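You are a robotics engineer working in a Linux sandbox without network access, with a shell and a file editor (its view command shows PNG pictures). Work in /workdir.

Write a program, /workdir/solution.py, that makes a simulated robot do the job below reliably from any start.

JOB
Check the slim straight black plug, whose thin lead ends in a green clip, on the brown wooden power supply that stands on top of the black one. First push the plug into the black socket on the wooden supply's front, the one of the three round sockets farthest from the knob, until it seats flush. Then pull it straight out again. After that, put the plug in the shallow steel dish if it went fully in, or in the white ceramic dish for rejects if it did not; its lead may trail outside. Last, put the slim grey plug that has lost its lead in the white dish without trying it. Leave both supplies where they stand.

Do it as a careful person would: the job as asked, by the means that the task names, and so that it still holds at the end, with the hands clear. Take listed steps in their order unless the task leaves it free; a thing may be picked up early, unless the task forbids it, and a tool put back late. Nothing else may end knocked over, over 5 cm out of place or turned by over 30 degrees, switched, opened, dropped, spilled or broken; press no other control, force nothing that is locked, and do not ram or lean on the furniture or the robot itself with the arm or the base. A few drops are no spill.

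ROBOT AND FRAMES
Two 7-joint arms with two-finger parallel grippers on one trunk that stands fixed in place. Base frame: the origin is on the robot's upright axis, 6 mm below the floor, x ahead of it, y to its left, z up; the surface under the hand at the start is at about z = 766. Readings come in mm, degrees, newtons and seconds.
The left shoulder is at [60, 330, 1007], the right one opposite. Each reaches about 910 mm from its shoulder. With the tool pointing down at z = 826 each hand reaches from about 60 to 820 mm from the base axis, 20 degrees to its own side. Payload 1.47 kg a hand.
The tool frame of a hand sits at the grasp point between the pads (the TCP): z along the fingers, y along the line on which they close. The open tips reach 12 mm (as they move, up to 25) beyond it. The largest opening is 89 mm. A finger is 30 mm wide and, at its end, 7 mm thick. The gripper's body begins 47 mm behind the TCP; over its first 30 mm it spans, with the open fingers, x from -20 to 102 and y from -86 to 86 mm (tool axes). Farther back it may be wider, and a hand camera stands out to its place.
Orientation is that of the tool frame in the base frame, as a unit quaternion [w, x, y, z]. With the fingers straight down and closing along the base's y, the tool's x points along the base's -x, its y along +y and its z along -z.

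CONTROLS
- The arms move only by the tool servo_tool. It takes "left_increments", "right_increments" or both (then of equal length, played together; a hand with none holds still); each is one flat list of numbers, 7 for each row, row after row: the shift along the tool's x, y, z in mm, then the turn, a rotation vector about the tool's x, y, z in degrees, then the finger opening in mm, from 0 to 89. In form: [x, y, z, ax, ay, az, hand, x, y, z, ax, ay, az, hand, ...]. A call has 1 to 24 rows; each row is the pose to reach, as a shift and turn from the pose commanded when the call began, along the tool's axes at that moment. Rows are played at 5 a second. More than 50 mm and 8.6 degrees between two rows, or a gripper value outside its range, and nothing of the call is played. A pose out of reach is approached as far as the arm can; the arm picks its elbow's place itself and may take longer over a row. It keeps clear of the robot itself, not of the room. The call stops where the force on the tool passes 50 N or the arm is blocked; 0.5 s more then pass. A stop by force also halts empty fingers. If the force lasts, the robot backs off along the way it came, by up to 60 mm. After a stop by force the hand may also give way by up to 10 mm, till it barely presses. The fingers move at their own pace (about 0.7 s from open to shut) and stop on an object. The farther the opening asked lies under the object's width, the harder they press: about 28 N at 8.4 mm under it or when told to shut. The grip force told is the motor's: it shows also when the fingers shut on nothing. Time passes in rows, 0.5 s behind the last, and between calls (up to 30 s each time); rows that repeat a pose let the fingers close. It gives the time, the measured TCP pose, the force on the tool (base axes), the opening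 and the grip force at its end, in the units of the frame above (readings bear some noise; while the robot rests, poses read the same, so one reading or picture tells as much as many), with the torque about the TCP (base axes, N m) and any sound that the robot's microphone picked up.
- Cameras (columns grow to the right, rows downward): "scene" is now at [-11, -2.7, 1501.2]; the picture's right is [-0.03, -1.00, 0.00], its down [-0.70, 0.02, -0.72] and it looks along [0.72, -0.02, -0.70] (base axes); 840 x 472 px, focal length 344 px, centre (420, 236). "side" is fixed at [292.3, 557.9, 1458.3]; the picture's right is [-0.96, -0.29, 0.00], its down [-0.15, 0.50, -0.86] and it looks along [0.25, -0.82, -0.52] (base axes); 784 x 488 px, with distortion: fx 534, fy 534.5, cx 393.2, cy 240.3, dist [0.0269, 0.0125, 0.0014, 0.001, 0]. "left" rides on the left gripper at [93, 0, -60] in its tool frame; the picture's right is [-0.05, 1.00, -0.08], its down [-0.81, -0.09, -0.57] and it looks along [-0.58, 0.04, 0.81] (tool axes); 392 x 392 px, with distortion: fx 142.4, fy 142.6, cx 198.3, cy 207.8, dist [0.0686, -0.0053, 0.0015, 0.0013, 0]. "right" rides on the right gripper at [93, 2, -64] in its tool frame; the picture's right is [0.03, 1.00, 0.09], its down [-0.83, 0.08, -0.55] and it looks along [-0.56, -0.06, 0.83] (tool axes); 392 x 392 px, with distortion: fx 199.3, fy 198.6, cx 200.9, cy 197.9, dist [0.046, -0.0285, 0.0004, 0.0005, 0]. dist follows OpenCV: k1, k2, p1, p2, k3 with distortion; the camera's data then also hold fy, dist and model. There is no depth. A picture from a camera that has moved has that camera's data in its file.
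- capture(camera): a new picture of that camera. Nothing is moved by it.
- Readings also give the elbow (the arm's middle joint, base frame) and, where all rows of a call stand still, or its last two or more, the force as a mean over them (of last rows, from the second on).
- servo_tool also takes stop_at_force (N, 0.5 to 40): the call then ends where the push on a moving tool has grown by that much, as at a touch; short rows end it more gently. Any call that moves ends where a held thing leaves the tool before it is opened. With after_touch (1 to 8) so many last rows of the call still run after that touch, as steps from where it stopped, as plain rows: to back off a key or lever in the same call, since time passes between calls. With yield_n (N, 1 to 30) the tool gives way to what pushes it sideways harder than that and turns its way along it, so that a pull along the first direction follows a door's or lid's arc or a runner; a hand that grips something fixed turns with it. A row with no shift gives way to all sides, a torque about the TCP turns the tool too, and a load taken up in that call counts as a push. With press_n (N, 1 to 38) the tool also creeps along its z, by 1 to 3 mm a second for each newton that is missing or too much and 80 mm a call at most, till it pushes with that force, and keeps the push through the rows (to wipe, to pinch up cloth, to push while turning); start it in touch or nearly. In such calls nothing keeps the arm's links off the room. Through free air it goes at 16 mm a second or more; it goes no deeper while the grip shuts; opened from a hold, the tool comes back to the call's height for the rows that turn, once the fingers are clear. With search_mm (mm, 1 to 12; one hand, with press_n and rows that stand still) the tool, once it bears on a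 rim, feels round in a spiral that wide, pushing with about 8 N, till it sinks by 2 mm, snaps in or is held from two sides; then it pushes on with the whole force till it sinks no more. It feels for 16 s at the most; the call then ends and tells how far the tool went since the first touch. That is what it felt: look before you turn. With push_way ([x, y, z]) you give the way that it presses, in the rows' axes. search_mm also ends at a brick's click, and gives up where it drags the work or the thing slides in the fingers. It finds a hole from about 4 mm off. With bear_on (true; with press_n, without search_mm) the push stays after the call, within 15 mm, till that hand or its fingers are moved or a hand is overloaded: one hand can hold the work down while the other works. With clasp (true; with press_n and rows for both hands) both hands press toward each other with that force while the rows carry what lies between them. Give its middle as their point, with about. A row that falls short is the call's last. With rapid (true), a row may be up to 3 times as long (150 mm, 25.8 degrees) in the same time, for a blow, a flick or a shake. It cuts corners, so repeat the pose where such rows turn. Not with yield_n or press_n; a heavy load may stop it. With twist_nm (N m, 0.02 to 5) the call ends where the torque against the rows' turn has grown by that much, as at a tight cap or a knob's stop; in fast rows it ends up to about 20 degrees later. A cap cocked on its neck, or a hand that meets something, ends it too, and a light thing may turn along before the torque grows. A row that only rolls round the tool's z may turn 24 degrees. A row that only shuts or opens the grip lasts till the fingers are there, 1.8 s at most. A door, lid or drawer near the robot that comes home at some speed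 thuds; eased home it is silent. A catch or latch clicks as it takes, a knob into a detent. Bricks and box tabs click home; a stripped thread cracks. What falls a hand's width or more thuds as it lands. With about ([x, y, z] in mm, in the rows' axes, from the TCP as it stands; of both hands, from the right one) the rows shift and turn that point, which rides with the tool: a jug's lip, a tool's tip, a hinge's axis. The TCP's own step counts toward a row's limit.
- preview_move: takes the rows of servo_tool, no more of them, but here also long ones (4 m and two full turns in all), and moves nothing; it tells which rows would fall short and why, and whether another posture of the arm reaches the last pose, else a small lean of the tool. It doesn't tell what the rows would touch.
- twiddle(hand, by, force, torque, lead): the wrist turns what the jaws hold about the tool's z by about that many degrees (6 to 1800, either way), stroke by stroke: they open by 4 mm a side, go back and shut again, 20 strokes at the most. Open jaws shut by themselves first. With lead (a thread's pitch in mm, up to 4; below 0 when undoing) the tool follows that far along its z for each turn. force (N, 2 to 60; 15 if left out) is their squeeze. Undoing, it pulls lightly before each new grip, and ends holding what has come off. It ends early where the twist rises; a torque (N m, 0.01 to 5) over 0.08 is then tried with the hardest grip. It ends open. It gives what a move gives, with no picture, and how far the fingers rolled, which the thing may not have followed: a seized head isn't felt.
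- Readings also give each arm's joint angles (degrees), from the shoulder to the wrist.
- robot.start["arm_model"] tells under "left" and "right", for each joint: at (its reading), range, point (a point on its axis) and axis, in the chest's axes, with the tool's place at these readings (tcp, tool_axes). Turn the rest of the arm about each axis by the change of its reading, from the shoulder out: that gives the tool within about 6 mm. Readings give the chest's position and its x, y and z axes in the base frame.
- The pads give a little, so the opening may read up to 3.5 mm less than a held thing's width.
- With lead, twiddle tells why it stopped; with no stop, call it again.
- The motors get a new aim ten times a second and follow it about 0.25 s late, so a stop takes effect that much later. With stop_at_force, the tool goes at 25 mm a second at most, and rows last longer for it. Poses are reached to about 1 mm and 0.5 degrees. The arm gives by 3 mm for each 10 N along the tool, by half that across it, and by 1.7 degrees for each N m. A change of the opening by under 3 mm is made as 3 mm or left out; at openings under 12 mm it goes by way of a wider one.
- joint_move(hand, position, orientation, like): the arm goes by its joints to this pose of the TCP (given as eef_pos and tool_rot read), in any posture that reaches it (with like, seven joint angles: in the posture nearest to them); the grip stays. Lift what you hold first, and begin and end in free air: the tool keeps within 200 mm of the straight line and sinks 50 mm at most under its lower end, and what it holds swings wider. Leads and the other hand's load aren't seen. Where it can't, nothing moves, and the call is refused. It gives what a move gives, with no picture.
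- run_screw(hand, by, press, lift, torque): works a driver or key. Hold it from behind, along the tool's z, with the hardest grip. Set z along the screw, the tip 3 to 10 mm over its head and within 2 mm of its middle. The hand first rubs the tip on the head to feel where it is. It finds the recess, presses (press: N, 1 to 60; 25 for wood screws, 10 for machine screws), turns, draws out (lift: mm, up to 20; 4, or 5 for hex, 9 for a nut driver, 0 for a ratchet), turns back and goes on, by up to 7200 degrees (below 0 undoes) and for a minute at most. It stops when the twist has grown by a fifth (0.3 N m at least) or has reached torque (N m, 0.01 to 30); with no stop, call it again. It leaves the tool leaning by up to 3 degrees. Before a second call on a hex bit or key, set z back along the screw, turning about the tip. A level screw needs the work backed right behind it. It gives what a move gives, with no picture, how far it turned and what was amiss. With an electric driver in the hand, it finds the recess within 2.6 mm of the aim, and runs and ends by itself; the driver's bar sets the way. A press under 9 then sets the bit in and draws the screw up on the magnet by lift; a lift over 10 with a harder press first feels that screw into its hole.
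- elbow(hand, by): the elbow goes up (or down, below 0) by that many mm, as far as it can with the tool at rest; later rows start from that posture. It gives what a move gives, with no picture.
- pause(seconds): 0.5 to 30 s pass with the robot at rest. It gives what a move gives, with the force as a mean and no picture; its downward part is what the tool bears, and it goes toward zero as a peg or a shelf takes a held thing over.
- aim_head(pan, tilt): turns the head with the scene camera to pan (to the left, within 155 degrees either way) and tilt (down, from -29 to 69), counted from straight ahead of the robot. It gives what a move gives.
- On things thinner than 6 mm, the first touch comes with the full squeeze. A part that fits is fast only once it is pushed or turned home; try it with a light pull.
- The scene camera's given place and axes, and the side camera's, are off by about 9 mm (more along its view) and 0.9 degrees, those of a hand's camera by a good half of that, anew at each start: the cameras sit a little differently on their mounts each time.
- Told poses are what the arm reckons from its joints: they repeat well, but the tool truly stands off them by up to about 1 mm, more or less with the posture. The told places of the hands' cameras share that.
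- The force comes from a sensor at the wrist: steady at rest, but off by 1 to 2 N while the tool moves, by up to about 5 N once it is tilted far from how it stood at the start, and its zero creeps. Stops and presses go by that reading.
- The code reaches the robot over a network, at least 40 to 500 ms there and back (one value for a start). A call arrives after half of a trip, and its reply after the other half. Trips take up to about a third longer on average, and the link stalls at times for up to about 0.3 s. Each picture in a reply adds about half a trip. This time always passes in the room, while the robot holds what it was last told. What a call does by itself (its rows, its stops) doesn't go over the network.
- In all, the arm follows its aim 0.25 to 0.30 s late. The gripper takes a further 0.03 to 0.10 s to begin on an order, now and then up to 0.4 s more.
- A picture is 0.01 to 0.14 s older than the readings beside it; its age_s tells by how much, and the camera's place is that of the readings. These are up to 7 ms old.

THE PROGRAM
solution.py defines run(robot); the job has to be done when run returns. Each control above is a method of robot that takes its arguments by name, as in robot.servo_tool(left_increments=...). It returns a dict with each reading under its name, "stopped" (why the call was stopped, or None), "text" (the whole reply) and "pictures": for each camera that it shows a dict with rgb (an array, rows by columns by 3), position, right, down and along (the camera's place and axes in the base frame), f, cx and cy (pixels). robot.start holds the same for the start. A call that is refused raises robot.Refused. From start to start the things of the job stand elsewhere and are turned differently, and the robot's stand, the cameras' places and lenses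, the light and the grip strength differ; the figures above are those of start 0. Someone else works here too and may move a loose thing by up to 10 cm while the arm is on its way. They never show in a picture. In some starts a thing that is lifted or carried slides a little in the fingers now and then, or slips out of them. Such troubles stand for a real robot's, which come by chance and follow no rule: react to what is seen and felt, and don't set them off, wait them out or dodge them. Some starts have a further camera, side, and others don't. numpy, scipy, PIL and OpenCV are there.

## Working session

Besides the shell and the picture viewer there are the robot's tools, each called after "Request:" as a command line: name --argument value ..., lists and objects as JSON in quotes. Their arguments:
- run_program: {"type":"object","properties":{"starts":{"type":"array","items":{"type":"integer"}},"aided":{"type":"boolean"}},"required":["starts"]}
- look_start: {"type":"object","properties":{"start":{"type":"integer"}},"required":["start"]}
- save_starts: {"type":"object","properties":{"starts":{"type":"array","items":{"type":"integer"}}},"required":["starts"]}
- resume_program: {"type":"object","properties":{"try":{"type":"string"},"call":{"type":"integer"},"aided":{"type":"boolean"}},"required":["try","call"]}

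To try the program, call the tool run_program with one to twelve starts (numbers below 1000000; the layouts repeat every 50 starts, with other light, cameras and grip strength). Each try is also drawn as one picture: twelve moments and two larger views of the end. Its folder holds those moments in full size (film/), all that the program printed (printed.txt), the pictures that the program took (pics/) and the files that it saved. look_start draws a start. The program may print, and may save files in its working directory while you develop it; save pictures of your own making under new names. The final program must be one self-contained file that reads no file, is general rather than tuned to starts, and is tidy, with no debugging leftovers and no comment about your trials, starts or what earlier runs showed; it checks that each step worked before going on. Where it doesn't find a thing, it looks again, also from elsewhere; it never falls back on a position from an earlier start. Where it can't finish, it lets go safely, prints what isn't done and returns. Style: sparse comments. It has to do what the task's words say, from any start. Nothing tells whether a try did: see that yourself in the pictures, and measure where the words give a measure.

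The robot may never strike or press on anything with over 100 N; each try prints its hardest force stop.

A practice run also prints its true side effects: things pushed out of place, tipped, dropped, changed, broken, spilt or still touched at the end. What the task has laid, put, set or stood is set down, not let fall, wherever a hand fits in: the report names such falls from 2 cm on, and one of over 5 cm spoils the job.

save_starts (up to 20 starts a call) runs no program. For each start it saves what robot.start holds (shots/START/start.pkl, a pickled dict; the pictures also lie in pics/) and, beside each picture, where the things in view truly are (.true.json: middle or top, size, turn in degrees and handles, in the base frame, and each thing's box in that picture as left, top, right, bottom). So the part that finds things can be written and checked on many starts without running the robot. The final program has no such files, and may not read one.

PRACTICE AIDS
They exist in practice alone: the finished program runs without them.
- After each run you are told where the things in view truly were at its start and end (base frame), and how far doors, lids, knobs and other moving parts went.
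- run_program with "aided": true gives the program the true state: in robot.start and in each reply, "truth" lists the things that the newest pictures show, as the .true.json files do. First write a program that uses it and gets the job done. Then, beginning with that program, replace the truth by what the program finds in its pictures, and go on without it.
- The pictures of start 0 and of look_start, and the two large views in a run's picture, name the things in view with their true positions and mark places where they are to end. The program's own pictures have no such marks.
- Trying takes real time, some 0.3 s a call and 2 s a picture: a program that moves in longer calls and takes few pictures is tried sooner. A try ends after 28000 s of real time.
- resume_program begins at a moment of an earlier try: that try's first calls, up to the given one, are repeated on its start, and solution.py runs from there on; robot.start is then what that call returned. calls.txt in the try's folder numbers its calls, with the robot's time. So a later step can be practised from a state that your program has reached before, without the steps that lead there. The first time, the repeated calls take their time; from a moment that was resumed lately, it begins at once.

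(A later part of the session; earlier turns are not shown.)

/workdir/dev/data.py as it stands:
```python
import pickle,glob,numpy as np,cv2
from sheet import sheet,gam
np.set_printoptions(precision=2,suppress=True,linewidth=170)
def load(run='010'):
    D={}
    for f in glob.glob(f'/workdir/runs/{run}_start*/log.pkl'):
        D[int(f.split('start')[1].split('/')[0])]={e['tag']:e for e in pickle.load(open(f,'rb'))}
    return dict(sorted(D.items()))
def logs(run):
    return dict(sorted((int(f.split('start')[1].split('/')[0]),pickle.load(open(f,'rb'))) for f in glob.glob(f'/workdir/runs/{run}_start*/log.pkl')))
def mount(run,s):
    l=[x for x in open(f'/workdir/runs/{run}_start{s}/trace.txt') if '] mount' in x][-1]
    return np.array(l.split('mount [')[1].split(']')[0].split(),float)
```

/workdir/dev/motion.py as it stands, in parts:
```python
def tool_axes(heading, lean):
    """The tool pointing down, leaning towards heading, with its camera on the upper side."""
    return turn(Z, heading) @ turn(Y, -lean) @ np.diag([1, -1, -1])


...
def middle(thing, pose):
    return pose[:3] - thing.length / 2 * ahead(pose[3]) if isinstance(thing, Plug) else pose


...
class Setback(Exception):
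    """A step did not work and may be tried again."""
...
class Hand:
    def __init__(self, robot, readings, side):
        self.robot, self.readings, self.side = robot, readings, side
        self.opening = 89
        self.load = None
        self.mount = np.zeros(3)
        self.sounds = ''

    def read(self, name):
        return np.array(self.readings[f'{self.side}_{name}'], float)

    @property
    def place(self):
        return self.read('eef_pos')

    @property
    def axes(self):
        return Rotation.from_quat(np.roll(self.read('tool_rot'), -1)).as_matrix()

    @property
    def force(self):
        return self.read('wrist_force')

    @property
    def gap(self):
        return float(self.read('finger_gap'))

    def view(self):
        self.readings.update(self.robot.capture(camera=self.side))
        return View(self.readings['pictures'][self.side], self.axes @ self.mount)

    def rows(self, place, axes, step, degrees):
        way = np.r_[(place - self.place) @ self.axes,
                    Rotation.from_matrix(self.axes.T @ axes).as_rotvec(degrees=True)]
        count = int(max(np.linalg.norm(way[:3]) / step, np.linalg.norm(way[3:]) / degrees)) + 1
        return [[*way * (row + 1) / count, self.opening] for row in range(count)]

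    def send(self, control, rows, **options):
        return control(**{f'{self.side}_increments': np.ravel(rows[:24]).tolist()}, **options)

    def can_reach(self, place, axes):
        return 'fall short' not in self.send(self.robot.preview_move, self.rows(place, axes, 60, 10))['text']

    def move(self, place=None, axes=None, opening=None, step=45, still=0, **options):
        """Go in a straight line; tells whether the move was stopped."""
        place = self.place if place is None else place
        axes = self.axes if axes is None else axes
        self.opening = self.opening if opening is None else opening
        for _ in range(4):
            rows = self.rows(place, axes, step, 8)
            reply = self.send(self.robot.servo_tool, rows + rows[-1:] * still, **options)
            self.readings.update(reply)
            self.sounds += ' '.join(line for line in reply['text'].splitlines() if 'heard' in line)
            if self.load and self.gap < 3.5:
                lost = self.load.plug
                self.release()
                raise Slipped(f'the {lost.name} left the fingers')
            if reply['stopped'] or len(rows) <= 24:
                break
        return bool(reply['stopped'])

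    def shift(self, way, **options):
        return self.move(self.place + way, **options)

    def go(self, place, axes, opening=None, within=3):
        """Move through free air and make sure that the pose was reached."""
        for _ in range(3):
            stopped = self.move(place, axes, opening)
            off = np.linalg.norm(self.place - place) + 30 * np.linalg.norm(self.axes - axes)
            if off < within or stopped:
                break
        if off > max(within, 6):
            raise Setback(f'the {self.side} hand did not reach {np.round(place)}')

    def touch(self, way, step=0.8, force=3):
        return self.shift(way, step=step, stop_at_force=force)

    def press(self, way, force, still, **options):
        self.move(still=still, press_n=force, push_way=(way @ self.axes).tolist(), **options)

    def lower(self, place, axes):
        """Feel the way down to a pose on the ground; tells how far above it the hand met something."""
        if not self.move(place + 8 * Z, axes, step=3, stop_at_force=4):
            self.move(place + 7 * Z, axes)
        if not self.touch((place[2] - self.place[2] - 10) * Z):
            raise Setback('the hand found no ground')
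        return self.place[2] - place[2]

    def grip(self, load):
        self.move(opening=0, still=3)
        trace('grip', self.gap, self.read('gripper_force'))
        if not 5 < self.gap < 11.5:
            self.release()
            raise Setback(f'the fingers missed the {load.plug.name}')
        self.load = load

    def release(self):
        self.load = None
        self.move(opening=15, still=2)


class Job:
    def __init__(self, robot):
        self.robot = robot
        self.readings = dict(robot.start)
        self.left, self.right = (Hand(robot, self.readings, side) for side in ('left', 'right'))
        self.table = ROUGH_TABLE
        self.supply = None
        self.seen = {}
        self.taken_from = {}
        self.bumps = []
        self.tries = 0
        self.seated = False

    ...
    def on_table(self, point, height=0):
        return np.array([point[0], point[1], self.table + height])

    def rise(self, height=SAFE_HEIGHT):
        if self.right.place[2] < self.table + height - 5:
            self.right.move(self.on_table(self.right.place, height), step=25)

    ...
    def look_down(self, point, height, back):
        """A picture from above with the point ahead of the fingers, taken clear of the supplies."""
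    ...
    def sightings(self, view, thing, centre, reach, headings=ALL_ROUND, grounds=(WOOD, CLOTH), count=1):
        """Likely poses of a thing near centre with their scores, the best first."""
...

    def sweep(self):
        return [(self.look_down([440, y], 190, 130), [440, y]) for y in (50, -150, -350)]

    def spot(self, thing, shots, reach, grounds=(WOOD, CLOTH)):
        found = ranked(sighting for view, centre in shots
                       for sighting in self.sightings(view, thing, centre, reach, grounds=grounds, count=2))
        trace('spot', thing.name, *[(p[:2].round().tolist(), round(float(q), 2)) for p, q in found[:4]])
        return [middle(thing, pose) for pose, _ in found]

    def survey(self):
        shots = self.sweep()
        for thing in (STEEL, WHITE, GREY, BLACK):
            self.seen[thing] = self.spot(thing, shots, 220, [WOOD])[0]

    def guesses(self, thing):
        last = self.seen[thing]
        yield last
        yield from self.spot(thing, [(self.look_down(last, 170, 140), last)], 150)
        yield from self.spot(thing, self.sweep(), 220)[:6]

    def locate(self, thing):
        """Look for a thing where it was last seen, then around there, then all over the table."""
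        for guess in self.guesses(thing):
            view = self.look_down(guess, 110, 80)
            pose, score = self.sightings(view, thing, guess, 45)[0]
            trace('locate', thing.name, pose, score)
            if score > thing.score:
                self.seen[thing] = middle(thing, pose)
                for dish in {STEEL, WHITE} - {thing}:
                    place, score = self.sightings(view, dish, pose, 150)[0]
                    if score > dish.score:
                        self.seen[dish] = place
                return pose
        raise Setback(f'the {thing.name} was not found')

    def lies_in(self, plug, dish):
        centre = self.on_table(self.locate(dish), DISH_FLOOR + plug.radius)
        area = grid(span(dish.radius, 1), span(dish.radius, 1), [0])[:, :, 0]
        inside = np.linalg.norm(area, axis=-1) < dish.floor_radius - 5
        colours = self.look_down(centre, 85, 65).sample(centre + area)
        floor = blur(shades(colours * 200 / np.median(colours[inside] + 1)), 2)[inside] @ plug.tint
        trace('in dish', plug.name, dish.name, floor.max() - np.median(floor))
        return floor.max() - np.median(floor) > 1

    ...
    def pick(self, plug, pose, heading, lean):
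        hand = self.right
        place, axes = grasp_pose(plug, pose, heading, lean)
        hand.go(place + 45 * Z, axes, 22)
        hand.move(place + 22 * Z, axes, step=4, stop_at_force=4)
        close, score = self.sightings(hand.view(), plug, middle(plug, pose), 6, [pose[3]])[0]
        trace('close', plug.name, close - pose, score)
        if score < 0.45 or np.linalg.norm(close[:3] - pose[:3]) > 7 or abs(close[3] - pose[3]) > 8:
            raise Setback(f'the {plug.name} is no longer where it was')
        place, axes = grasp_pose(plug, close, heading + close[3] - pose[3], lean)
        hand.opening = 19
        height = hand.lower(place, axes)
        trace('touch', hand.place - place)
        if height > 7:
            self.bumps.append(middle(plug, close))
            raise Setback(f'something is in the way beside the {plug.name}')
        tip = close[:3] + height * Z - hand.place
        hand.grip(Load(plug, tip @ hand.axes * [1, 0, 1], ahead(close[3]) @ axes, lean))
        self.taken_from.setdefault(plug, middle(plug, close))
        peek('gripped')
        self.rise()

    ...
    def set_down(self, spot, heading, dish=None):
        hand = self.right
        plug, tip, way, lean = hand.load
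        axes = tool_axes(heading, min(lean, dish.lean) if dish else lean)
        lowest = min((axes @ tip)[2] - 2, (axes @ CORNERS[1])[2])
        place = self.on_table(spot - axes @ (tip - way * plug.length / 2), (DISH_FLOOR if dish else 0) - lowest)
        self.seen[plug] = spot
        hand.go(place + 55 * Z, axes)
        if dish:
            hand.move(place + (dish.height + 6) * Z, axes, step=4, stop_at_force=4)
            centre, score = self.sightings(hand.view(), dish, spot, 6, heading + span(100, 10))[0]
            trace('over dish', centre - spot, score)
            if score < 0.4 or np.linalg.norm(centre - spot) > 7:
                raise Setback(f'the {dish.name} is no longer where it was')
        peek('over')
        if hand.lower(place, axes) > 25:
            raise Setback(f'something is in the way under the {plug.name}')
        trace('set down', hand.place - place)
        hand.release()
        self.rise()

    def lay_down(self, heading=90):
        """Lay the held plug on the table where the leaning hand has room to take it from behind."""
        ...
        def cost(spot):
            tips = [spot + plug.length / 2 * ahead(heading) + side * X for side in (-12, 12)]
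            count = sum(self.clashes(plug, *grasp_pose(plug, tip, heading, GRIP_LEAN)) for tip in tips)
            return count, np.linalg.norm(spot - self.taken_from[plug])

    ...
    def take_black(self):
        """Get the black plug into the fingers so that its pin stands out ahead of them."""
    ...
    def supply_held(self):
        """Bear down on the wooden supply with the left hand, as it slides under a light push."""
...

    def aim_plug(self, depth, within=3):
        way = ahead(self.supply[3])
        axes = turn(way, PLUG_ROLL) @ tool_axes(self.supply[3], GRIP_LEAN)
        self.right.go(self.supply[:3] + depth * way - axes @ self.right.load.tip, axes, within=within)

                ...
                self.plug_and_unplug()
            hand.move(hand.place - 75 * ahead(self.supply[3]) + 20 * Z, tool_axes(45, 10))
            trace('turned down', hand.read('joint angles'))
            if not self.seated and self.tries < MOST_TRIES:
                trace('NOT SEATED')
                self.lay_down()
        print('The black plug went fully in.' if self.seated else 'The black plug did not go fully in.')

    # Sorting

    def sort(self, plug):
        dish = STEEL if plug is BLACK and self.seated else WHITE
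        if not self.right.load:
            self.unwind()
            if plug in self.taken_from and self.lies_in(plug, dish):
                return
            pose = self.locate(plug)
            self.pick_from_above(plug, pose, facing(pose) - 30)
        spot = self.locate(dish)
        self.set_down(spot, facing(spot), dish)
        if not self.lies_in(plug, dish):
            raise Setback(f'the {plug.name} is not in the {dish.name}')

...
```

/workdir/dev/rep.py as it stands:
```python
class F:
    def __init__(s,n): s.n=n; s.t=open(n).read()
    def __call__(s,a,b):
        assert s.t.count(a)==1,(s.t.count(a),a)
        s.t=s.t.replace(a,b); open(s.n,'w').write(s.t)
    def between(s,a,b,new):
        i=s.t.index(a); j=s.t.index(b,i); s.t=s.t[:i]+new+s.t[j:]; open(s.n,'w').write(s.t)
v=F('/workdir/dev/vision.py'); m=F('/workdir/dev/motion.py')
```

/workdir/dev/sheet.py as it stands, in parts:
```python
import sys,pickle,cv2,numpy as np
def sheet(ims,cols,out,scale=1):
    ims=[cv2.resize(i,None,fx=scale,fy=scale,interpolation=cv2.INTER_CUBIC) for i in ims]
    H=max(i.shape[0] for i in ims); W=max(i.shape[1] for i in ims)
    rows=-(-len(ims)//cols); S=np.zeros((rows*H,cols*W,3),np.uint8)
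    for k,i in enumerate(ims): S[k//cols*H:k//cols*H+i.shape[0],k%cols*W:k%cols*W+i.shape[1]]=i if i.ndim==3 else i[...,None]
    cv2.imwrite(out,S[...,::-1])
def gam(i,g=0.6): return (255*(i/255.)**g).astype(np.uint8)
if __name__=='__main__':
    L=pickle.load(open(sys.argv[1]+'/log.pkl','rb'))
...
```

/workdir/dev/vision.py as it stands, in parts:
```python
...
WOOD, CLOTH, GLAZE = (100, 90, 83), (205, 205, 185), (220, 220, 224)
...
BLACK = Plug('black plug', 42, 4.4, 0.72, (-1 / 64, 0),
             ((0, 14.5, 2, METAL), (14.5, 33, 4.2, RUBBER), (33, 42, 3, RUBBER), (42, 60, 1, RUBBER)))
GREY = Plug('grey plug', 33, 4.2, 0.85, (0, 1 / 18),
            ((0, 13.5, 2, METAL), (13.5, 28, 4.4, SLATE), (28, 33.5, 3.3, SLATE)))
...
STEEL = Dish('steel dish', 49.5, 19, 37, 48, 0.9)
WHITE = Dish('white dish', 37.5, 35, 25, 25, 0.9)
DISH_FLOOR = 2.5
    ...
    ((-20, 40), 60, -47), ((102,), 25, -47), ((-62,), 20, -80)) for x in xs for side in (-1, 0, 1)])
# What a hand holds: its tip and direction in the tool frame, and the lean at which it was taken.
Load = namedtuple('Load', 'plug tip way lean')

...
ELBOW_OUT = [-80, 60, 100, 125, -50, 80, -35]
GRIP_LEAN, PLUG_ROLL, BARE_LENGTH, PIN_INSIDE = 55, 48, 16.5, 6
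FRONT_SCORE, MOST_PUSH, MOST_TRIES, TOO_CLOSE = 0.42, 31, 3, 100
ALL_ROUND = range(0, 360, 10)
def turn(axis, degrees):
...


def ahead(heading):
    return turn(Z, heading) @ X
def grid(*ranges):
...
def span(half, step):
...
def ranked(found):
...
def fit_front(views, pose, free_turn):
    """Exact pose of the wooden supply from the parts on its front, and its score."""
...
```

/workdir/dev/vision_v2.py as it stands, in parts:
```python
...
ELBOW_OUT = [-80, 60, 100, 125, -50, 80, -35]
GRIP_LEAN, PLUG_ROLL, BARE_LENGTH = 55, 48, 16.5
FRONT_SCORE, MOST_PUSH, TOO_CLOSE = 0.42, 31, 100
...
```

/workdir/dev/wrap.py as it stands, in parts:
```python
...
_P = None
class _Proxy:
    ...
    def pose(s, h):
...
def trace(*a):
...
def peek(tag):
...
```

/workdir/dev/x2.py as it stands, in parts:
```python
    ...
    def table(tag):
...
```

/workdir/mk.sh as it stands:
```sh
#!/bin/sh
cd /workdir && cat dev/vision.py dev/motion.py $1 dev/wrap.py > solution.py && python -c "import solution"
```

```bash
cd /workdir; cut -c1-200 runs/020_start57/trace.txt; cd dev; python - <<'EOF'
from data import *
l=logs('020')[57]; l0=logs('019')[57]
ims=[gam(e['pic']['rgb'])[130:330,100:300] for e in [l0[13]]+l[:3]]
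sheet(ims,2,'../v/a.png',3)
EOF
for s in 54 56 60 61; do echo $s; grep -E "search|feed|heard|TRUTH (carr|push)" ../runs/019_start$s/trace.txt | cut -c1-130 | sed -E 's/^\[[^]]*\] //' | awk 'NR<8 || /heard|TRUTH/ {print; p=1; next} p{print; p=0}'; done
```

```text
[0 p-1 t94] touched [-44.77 -15.65  15.83] [-1.  -0.8 -0.6] [0.02 0.04 0.11] 7.2
[1 p-1 t96] pressed [-44.64 -14.54  15.23] [-7.5 -0.8 -0.1] [0.04 0.09 0.22] 7.2
[2 p-1 t113]    >> servo_tool the right tool went since the first touch: [8.2, 4.5, 3.8]
[2 p-1 t113] searched [-36.75  -9.62  19.03] [-7.2  0.9 -2.9] [0.02 0.13 0.14] 7.2
[3 p0 t113] end cpu 0.05
54
   TRUTH carried black [620.0, -80.0, 921.0] -93.0 91 in tool [-3.85 -0.56 32.59] fresh supply [793.0, -138.0, 938.0]
search {} 1.01 [-8.9 -1.3  0.3]
search {'search_mm': 5} 11.5 [-11.9  -1.7  13.2]
feed 1.4 [11.59  0.32 -0.7 ] [-11.9  -0.2   9. ] [-0.5  0.8 24.2]
feed 1.4 [11.62  0.58 -0.76] [-12.5   0.4   7. ] [-0.7  0.8 24.2]
feed 1.4 [11.66  0.29 -0.99] [-14.2   0.1   6.1] [-0.2  1.1 24.3]
feed 1.4 [11.83  0.6  -1.02] [-17.8  -0.4   4.2] [ 0.2  0.5 24.1]
feed 1.4 [11.92  0.69 -1.03] [-18.9   0.1   3.1] [ 0.3  0.7 23.9]
   >> servo_tool heard: snap
feed 1.4 [13.62  1.2  -0.6 ] [-21.    1.2   1.8] [ 1.1  0.2 23.8]
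   TRUTH pushed black [703.0, -87.0, 920.0] -95.0 90 in tool [-4.83 -0.75 31.48] fresh supply [794.0, -138.0, 938.0]
feed -3 [14.08  1.23 -0.41] [-16.9   2.7   0.1] [ 1.5  0.4 23.9]
   >> servo_tool heard: pop
feed -3 [ 0.77  1.51 -1.69] [0. 0. 0.] [-1.5  1.1 24.6]
56
   TRUTH carried black [676.0, 13.0, 917.0] -89.0 91 in tool [-4.71 -0.44 33.02] fresh supply [855.0, -30.0, 935.0] -
search {} 1.21 [-11.1  -1.    0.2]
search {'search_mm': 5} 7.23 [-1.6 -0.3  0.1]
feed 1.4 [7.23 1.66 1.53] [-3.7 -1.1  1.1] [-3.2  1.9 24.8]
feed 1.4 [7.37 1.71 1.48] [-5.4 -1.4  0.4] [-3.4  1.6 24.7]
feed 1.4 [7.51 1.76 1.37] [-10.   -3.3   1.2] [-2.7  1.5 24.6]
feed 1.4 [7.55 1.92 1.26] [-11.1  -2.9   1.2] [-2.5  1.6 24.4]
feed 1.4 [7.59 2.19 1.25] [-12.7  -2.7   1.3] [-2.3  1.4 24.4]
   >> servo_tool heard: snap
feed 1.4 [12.62 -0.6   1.76] [-12.3  -3.5   0.9] [-1.2  1.9 24.1]
   TRUTH pushed black [760.0, 12.0, 917.0] -90.0 90 in tool [-5.44 -0.08 32.46] fresh supply [856.0, -30.0, 935.0] -
feed -3 [12.89 -0.4   1.69] [-7.5  0.2 -0.6] [-1.   1.7 24.2]
   >> servo_tool heard: pop
feed -3 [ 4.85 -1.24  1.78] [0.1 0.1 0.1] [-2.   1.5 24.4]
60
   TRUTH carried black [660.0, -61.0, 919.0] -90.0 91 in tool [-4.49 -0.61 33.29] fresh supply [836.0, -114.0, 936.0]
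search {} 1.69 [-7.9 -1.8  0.2]
search {'search_mm': 5} 7.97 [-2.2  0.9  1.1]
feed 1.4 [ 7.9  -2.55 -0.64] [-3.8  0.1  0.8] [-1.   0.6 23.4]
feed 1.4 [ 7.96 -2.51 -0.71] [-6.2 -0.4  1. ] [-0.8  0.7 23.3]
feed 1.4 [ 8.5  -1.96 -0.6 ] [-7.4 -0.6  1.1] [-0.6  0.6 23.4]
feed 1.4 [ 9.33 -1.53 -0.85] [-8.1  0.4  1.2] [-0.4  0.6 23.2]
feed 1.4 [11.73  0.17 -0.57] [-5.1  2.  -0.1] [-0.7  0.7 23.4]
   >> servo_tool heard: snap
feed 1.4 [13.29  0.96 -0.88] [-16.5  -0.4   2.2] [ 0.6  0.3 23. ]
   TRUTH pushed black [744.0, -66.0, 918.0] -94.0 90 in tool [-3.86  0.74 32.4 ] fresh supply [836.0, -114.0, 936.0]
feed -3 [13.48  1.07 -0.98] [-11.3   1.8   0. ] [ 0.7  0.4 23.1]
   >> servo_tool heard: pop
feed -3 [ 7.92  0.03 -0.11] [ 0.  -0.3 -1.6] [-0.3  0.5 23.4]
61
   TRUTH carried black [630.0, 34.0, 914.0] -86.0 91 in tool [-6.72 -0.1  33.  ] fresh supply [810.0, -4.0, 932.0] -8
search {} 1.23 [-7.6 -2.1  0.3]
search {'search_mm': 5} 12.01 [-2.3  0.3  0.9]
feed 1.4 [12.08 -1.98  2.01] [-4.1 -0.3  1.3] [-2.3 -0.8 25.5]
feed 1.4 [12.09 -1.9   1.92] [-5.6 -0.5  0.6] [-2.2 -0.8 25.5]
feed 1.4 [12.35 -1.73  1.76] [-9.5 -2.1  0.8] [-1.7 -0.7 25.3]
feed 1.4 [12.41 -1.07  1.65] [-11.   -2.5   1.1] [-1.5 -0.7 25.2]
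feed 1.4 [12.44 -0.76  1.45] [-13.1  -2.9   1.8] [-1.3 -0.8 25. ]
   >> servo_tool heard: snap
feed 1.4 [13.31 -0.89  1.43] [-14.5  -2.3   1.5] [-1.2 -0.9 25. ]
   TRUTH pushed black [713.0, 35.0, 915.0] -89.0 90 in tool [-6.53 -0.37 31.63] fresh supply [810.0, -4.0, 932.0] -8
feed -3 [13.43 -0.79  1.48] [-9.1  1.1  0.2] [-1.2 -0.8 25.2]
   >> servo_tool heard: pop
feed -3 [ 5.06 -1.    1.67] [ 0.3 -2.5  0.3] [-2.3 -0.8 25.6]
```

View /workdir/v/a.png

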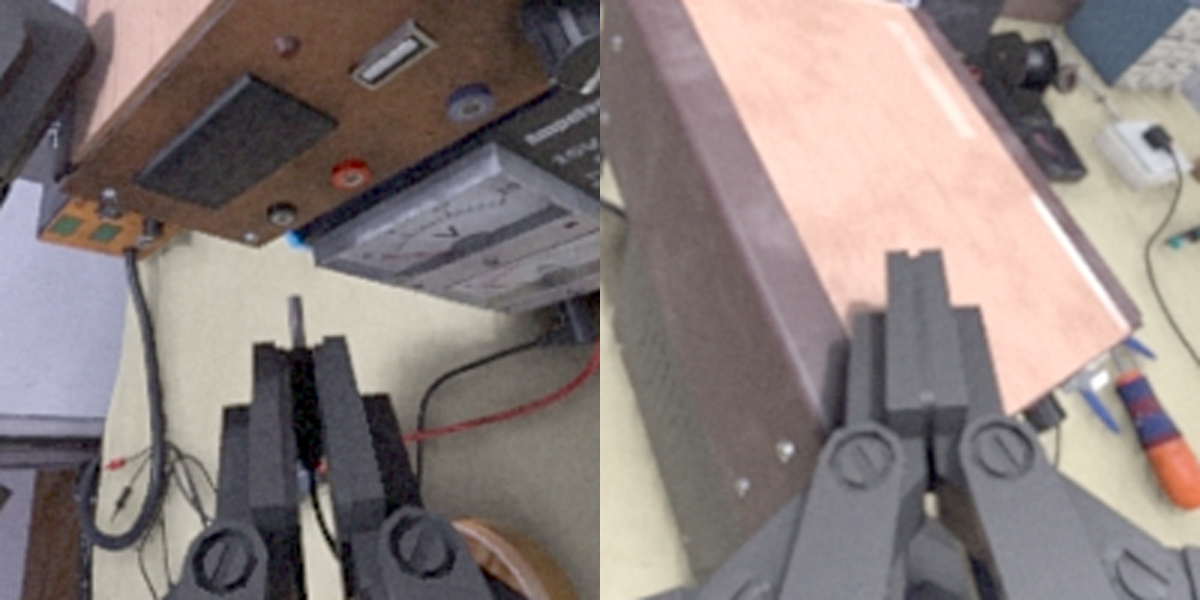

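```bash
cd /workdir; python - <<'EOF'
import sys; sys.path.insert(0,'dev')
from rep import F
w=F('dev/wrap.py')
w("""    if not _P.T: return
    _P.capture(tag=tag, camera='right'); p, R = _P.pose('right')
""","""    if 'truth' not in _P.start: return
    _P.capture(tag=tag, camera='right'); p, R = _P.pose('right')
""")
EOF
cat > dev/x3.py <<'EOF'


def run(robot):
    job = Job(robot)
    hand = job.right; hand.opening = 0
    way = ahead(-3.7); Rz = turn(Z, -3.7)
    S = np.array([805.09, -97.87, 923.87]); off = np.array([45.7, 17.3, -14.85])
    axes = hand.axes; idle = hand.force
    tip = lambda: (hand.place - S) @ Rz + off
    robot.start['truth'] = None
    peek('start')
    for force in (2, 4):
      for z in (-1.5, 0, 1.5):
        for y in (-3, -1.5, 0, 1.5):
            hand.move(S + Rz @ (np.array([-3, y, z]) - off), axes)
            a = tip()
            stopped = hand.touch(9 * way, 0.6, force)
            trace(force, (y, z), a, tip(), stopped, hand.force - idle)
            hand.shift(-(tip()[0] + 3) * way, step=2)
        peek('row')
EOF
./mk.sh dev/x3.py
```

```text
(no output)
```

Request:
resume_program --try "019_start57" --call 48 --aided true

```text
start 57: the program ran to its end; ended at 220 s after 79 calls; force stops 0; side effects: wood supply is still touched; wood plug black is still touched; picture: runs/021_start57/film.png
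truly, at the start (base frame, mm): straight black plug middle [561.0, -79.0, 774.0], turned -4.0 degrees; wooden power supply middle [887.0, -148.0, 943.0], turned -94.0 degrees; steel parts dish middle [373.0, -99.0, 779.0], turned -167.0 degrees; straight grey plug middle [511.0, 1.0, 773.0], turned -100.0 degrees; white solvent dish middle [396.0, 9.0, 787.0], turned -106.0 degrees
truly, at the end (base frame, mm): straight black plug middle [780.0, -94.0, 925.0], turned -91.0 degrees; wooden power supply middle [888.0, -148.0, 943.0], turned -94.0 degrees; steel parts dish middle [373.0, -99.0, 779.0], turned -167.0 degrees; straight grey plug middle [511.0, 1.0, 773.0], turned -100.0 degrees; white solvent dish middle [396.0, 9.0, 787.0], turned -106.0 degrees; wooden supply knob middle [791.0, -183.0, 930.0], turned to -135.0 degrees (shut -135.0, open 135.0); wooden supply switch middle [794.0, -181.0, 958.0], turned to -12.0 degrees (shut -12.0, open 12.0); voltage knob middle [794.0, -165.0, 820.0], turned to -135.0 degrees (shut -135.0, open 135.0); dc power supply middle [868.0, -136.0, 839.0], turned -94.0 degrees; angled black plug middle [797.0, -103.0, 783.0], turned -94.0 degrees; angled red plug middle [795.0, -133.0, 783.0], turned -94.0 degrees; dc supply switch middle [795.0, -165.0, 791.0], turned to -12.0 degrees (shut -12.0, open 12.0); iron temperature wheel middle [707.0, -187.0, 788.0], turned to 25.0 degrees (shut -125.0, open 125.0); soldering iron middle [767.0, -193.0, 781.0], turned -4.0 degrees; red supply lead middle [766.0, -33.0, 774.0]; flux tub middle [692.0, -32.0, 786.0], turned -137.0 degrees
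truly, parts that move: wooden supply switch turns from -12 (shut) to 12 (open) degrees: -12 at the start, -12 to -12 on the way, -12 at the end; wooden supply knob turns from -135 (shut) to 135 (open) degrees: -135 at the start, -135 to -135 on the way, -135 at the end; iron temperature wheel turns from -125 (shut) to 125 (open) degrees: 25 at the start, 25 to 25 on the way, 25 at the end; voltage knob turns from -135 (shut) to 135 (open) degrees: -135 at the start, -135 to -135 on the way, -135 at the end; dc supply switch turns from -12 (shut) to 12 (open) degrees: -12 at the start, -12 to -12 on the way, -12 at the end; nipper handle turns from 0 (shut) to 30 (open) degrees: 29.8 at the start, 29.8 to 29.8 on the way, 29.8 at the end
```

```bash
cd /workdir; cut -c1-160 runs/021_start57/trace.txt
```

```text
[1 p0 t91]    TRUTH start black [776.0, -96.0, 925.0] -95.0 89 in tool [-3.96 -0.34 32.34] fresh supply [887.0, -148.0, 943.0] -94.0
[3 p0 t94] 2 (-3, -1.5) [-2.79 -2.9  -1.22] [ 1.17 -2.14 -1.12] True [-2.3  0.4  0. ]
[6 p0 t99] 2 (-1.5, -1.5) [-2.38 -1.47 -1.42] [ 1.12 -1.35 -0.42] True [-1.7  0.1  1.5]
[9 p0 t104] 2 (0, -1.5) [-2.61  0.52 -1.12] [ 0.98  0.75 -1.42] True [-1.  -0.1  0.3]
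[12 p0 t109] 2 (1.5, -1.5) [-2.37  1.44 -1.02] [ 1.03  1.65 -1.02] True [-2.5  0.2  0.3]
[14 p1 t110]    TRUTH row black [780.0, -96.0, 924.0] -95.0 89 in tool [-3.82  0.01 31.32] fresh supply [887.0, -148.0, 943.0] -94.0
[16 p1 t114] 2 (-3, 0) [-3.05 -3.52 -0.12] [ 1.16 -1.94 -0.72] True [-1.4  0.4  0.2]
[19 p1 t119] 2 (-1.5, 0) [-2.56 -1.78  0.38] [ 2.39 -0.76  0.48] True [0.3 0.6 1. ]
[22 p1 t125] 2 (0, 0) [-2.68  0.11  0.58] [ 5.85 -0.04  0.48] False [-0.2 -0.1  0.3]
[25 p1 t131] 2 (1.5, 0) [-2.96  1.3  -0.72] [ 1.35  1.27 -0.02] True [-0.1  0.4  0.2]
[27 p2 t132]    TRUTH row black [781.0, -96.0, 924.0] -95.0 90 in tool [-3.7   0.14 32.56] fresh supply [887.0, -148.0, 943.0] -94.0
[29 p2 t136] 2 (-3, 1.5) [-3.7  -2.76  1.28] [ 1.04 -3.15  1.38] True [-1.8  0.2 -0.1]
[32 p2 t142] 2 (-1.5, 1.5) [-3.1  -2.72  1.38] [ 1.06 -1.95  2.18] True [-0.9  0.6  0.3]
[35 p2 t147] 2 (0, 1.5) [-2.5   0.42  1.58] [1.5  0.48 1.48] True [-0.9  0.2 -0.3]
[38 p2 t152] 2 (1.5, 1.5) [-2.25  1.24  1.38] [1.13 1.56 1.38] True [-2.2  0.3 -0.2]
[40 p3 t153]    TRUTH row black [781.0, -96.0, 926.0] -95.0 90 in tool [-3.86 -0.56 32.38] fresh supply [887.0, -148.0, 943.0] -94.0
[42 p3 t157] 4 (-3, -1.5) [-3.64 -2.15 -1.62] [ 1.13 -1.55 -1.52] True [-1.5  0.1  0. ]
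[45 p3 t163] 4 (-1.5, -1.5) [-2.27 -1.57 -1.12] [ 1.21 -1.14 -0.92] True [-1.9  0.3  0.1]
[48 p3 t168] 4 (0, -1.5) [-3.25 -0.43 -2.82] [ 1.27 -0.53 -2.42] True [-1.9  0.2 -0.2]
[51 p3 t174] 4 (1.5, -1.5) [-2.45  1.23 -1.72] [ 1.31  1.87 -1.52] True [-2.1 -0.1  0. ]
[53 p4 t175]    TRUTH row black [780.0, -96.0, 923.0] -95.0 90 in tool [-4.05 -0.25 31.92] fresh supply [887.0, -148.0, 943.0] -94.0
[55 p4 t179] 4 (-3, 0) [-2.41 -2.58  0.28] [ 1.29 -2.44 -0.22] True [-1.7  0.2 -0.1]
[58 p4 t185] 4 (-1.5, 0) [-3.06 -1.72  0.48] [ 5.44 -1.47  0.18] False [-0.8  1.1  1.2]
[61 p4 t191] 4 (0, 0) [-3.26 -0.23  0.18] [1.23 0.06 0.18] True [-2.1 -0.3  0.9]
[64 p4 t196] 4 (1.5, 0) [-2.47  1.53  0.88] [1.23 1.57 0.28] True [-2.1  0.  -0.3]
[66 p5 t197]    TRUTH row black [781.0, -95.0, 925.0] -91.0 91 in tool [-4.12 -1.15 32.54] fresh supply [888.0, -148.0, 943.0] -94.0
[68 p5 t202] 4 (-3, 1.5) [-3.19 -2.83  1.78] [ 5.91 -2.54  1.38] False [-1.5  1.5 -0.9]
[71 p5 t208] 4 (-1.5, 1.5) [-3.54 -2.15  1.08] [ 1.35 -1.73  1.58] True [-1.9 -0.2  0.4]
[74 p5 t213] 4 (0, 1.5) [-3.17 -0.12  1.28] [1.31 0.37 0.88] True [-2.3 -0.1  0. ]
[77 p5 t219] 4 (1.5, 1.5) [-2.1   1.95  1.98] [1.29 2.17 0.98] True [-1.9 -0.3 -0.1]
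[79 p6 t220]    TRUTH row black [780.0, -94.0, 925.0] -91.0 88 in tool [-5.5  -0.87 32.78] fresh supply [888.0, -148.0, 943.0] -94.0
[79 p6 t220] end cpu 0.39
```

```bash
cd /workdir/dev; python - <<'EOF'
from rep import *
m.between("    def aim_plug(","    # Sorting",'''    @property
    def way_in(self):
        return ahead(self.supply[3])

    @property
    def pin(self):
        """Where the held plug's tip is, counted from the socket: inward, to the left and up."""
        hand = self.right
        return (hand.place + hand.axes @ hand.load.tip - self.supply[:3]) @ turn(Z, self.supply[3])

    def aim_pin(self, spot, within=3):
        frame = turn(Z, self.supply[3])
        axes = frame @ turn(X, PLUG_ROLL) @ tool_axes(0, GRIP_LEAN)
        self.right.go(self.supply[:3] + frame @ spot - axes @ self.right.load.tip, axes, within=within)

    def poke(self, spot, within):
        """Feel straight ahead from the spot as far as a light push goes; tells the depth reached."""
        self.aim_pin(spot, within)
        for _ in range(4):
            depth = self.pin[0]
            self.right.touch((spot[0] + 16 - depth) * self.way_in, 0.6, 2.5)
            trace('poke', spot, self.pin, self.right.force)
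            if self.pin[0] < depth + 0.5 or self.pin[0] > spot[0] + 11:
                break
        return self.pin[0]

    def enter_socket(self):
        """Poke at the likeliest spots until the pin goes in; dragging it would turn the plug in the fingers."""
        panel = self.poke([-7, 8, 0], 3)
        spots = grid([panel - 3], span(7, 0.25), span(7, 0.25)).reshape(-1, 3)
        odds = (1 + np.sum(((spots @ turn(X, PLUG_ROLL))[:, 1:] / [1.5, 2.5]) ** 2, axis=1)) ** -2
        for _ in range(30 if panel < 5 else 0):
            self.right.shift((panel - 3 - self.pin[0]) * self.way_in)
            spot = spots[odds.argmax()]
            if self.poke(spot, 0.8) > panel + 5:
                return True
            for tried, width in ((self.pin, 1.3), (spot, 0.5)):
                odds *= 1 - 0.97 * np.exp(-(np.linalg.norm((spots - tried)[:, 1:], axis=1) / width) ** 4)
        return False

    def feed(self, distance, idle):
        """Step along the socket's axis, giving way to sideways forces; tells the push on the socket."""
        hand, way = self.right, self.way_in
        sideways = np.cross(np.cross(way, hand.force - idle), way)
        hand.shift(distance * way + 0.25 * sideways * (np.linalg.norm(sideways) > 1), still=1)
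        trace('feed', distance, self.pin, hand.force - idle, self.left.force, hand.gap)
        return (idle - hand.force) @ way

    def push_home(self, idle):
        for _ in range(24):
            snapped = 'snap' in self.right.sounds
            if self.feed(1.4, idle) > MOST_PUSH or snapped:
                break
        peek('pushed')

    def pull_out(self, idle):
        hand = self.right
        load, place = hand.load, hand.place
        for _ in range(40):
            try:
                self.feed(-2.5 if self.pin[0] > 2 else -7, idle)
            except Slipped:
                if 'pop' in hand.sounds:
                    raise
                hand.move(place, step=2, stop_at_force=4)
                hand.grip(load)
            if self.pin[0] < -12:
                return
        raise Setback('the black plug does not come out')

    def plug_and_unplug(self):
        hand = self.right
        views = []
        for depth in (-70, -24):
            self.aim_pin(depth * X)
            views.append(hand.view())
        peek('carried')
        pose, score = fit_front(views, self.supply, False)
        trace('refit', pose, score)
        if score < FRONT_SCORE:
            raise Setback('the sockets are no longer where they were')
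        self.supply, idle = pose, hand.force
        if self.enter_socket():
            hand.sounds = ''
            try:
                self.push_home(idle)
                self.pull_out(idle)
            finally:
                self.seated = 'snap' in hand.sounds or 'pop' in hand.sounds
        self.tries += 1

    def try_black(self):
        hand = self.right
        while not self.seated and self.tries < MOST_TRIES:
            self.take_black()
            self.rise(170)
            self.aim_pin(-160 * X)
            clear = hand.place
            with self.supply_held():
                try:
                    self.plug_and_unplug()
                finally:
                    hand.move(clear, step=12)
            hand.move(clear + 20 * Z, tool_axes(45, 10))
            trace('turned down', hand.read('joint angles'))
            if not self.seated and self.tries < MOST_TRIES:
                trace('NOT SEATED')
                self.lay_down()
        print('The black plug went fully in.' if self.seated else 'The black plug did not go fully in.')

''')
m('''    def __init__(self, robot, readings, side):
        self.robot, self.readings, self.side = robot, readings, side
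''','''    def __init__(self, robot, readings, seen, side):
        self.robot, self.readings, self.seen, self.side = robot, readings, seen, side
''')
m('''    def release(self):
        self.load = None
''','''    def release(self):
        if self.load:
            self.seen[self.load.plug] = self.place + self.axes @ self.load.middle
        self.load = None
''')
m('''        self.left, self.right = (Hand(robot, self.readings, side) for side in ('left', 'right'))
''','''        self.seen = {}
        self.left, self.right = (Hand(robot, self.readings, self.seen, side) for side in ('left', 'right'))
''')
m('''        self.supply = None
        self.seen = {}
        self.taken_from = {}
''','''        self.supply = None
        self.first_shots, self.first_seen = [], {}
        self.taken = set()
''')
m('''        tip = close[:3] + height * Z - hand.place
        hand.grip(Load(plug, tip @ hand.axes * [1, 0, 1], ahead(close[3]) @ axes, lean))
        self.taken_from.setdefault(plug, middle(plug, close))
''','''        points = np.array([close[:3], middle(plug, close)]) + height * Z - hand.place
        hand.grip(Load(plug, *points @ hand.axes * [1, 0, 1], lean))
        self.taken.add(plug)
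''')
m('''        plug, tip, way, lean = hand.load
''','''        plug, tip, centre, lean = hand.load
''')
m('''        place = self.on_table(spot - axes @ (tip - way * plug.length / 2), (DISH_FLOOR if dish else 0) - lowest)
        self.seen[plug] = spot
''','''        place = self.on_table(spot - axes @ centre, (DISH_FLOOR if dish else 0) - lowest)
''')
m('''            centre, score = self.sightings(hand.view(), dish, spot, 6, heading + span(100, 10))[0]
            trace('over dish', centre - spot, score)
            if score < 0.4 or np.linalg.norm(centre - spot) > 7:''','''            close, score = self.sightings(hand.view(), dish, spot, 6, heading + span(100, 10))[0]
            trace('over dish', close - spot, score)
            if score < 0.4 or np.linalg.norm(close - spot) > 7:''')
m.t=m.t.replace("self.taken_from[plug]","self.first_seen[plug]")
m("plug in self.taken_from and","plug in self.taken and")
m.between("    def sweep(","    def lies_in(",'''    def sweep(self):
        """Pictures of the table from above, each with the middle and the reach of what it shows."""
        areas = [([440, y], 220) for y in (50, -150, -350)] + [(self.supply[:2] - [90, 0], 130)]
        return [(self.look_down(centre, 190, 130), centre, reach) for centre, reach in areas]

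    def is_clutter(self, thing, pose, score):
        """Whether what looks like a plug lay there already when the plug was still elsewhere."""
        place = middle(thing, pose)
        if isinstance(thing, Dish) or np.linalg.norm(place - self.first_seen.get(thing, place)) < 25:
            return False
        view, *_ = min(self.first_shots, key=lambda shot: np.linalg.norm(place[:2] - shot[1]))
        before = self.sightings(view, thing, place, 8, [pose[3]])[0][1]
        trace('  clutter?', place[:2], score, before)
        return before > score - 0.2

    def spot(self, thing, shots, grounds=(WOOD, CLOTH), count=5):
        found = ranked(sighting for view, centre, reach in shots
                       for sighting in self.sightings(view, thing, centre, reach, ALL_ROUND, grounds, count))
        trace('spot', thing.name, *[(p[:2].round().tolist(), round(float(q), 2)) for p, q in found[:4]])
        return (middle(thing, pose) for pose, score in found if not self.is_clutter(thing, pose, score))

    def survey(self):
        self.first_shots = self.sweep()
        for thing in (STEEL, WHITE, GREY, BLACK):
            self.seen[thing] = next(self.spot(thing, self.first_shots[:-1], [WOOD], 2))

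    def guesses(self, thing):
        last = self.seen[thing]
        yield last
        yield from itertools.islice(self.spot(thing, [(self.look_down(last, 170, 140), last, 150)]), 3)
        yield from itertools.islice(self.spot(thing, self.sweep()), 6)

    def locate(self, thing):
        """Look for a thing where it was last seen, then around there, then all over the table."""
        for guess in self.guesses(thing):
            view = self.look_down(guess, 110, 80)
            for pose, score in self.sightings(view, thing, guess, 45, count=2):
                trace('locate', thing.name, pose, score)
                if score > thing.score and not self.is_clutter(thing, pose, score):
                    self.seen[thing] = middle(thing, pose)
                    self.first_seen.setdefault(thing, self.seen[thing])
                    for dish in {STEEL, WHITE} - {thing}:
                        place, score = self.sightings(view, dish, pose, 150)[0]
                        if score > dish.score:
                            self.seen[dish] = place
                    return pose
        raise Setback(f'the {thing.name} was not found')

''')
v('''# What a hand holds: its tip and direction in the tool frame, and the lean at which it was taken.
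Load = namedtuple('Load', 'plug tip way lean')''','''# What a hand holds: its tip and middle in the tool frame, and the lean at which it was taken.
Load = namedtuple('Load', 'plug tip middle lean')''')
v("GRIP_LEAN, PLUG_ROLL, BARE_LENGTH, PIN_INSIDE = 55, 48, 16.5, 6","GRIP_LEAN, PLUG_ROLL, BARE_LENGTH = 55, 48, 16.5")
EOF
cd ..; ./mk.sh
```

```text
(no output)
```

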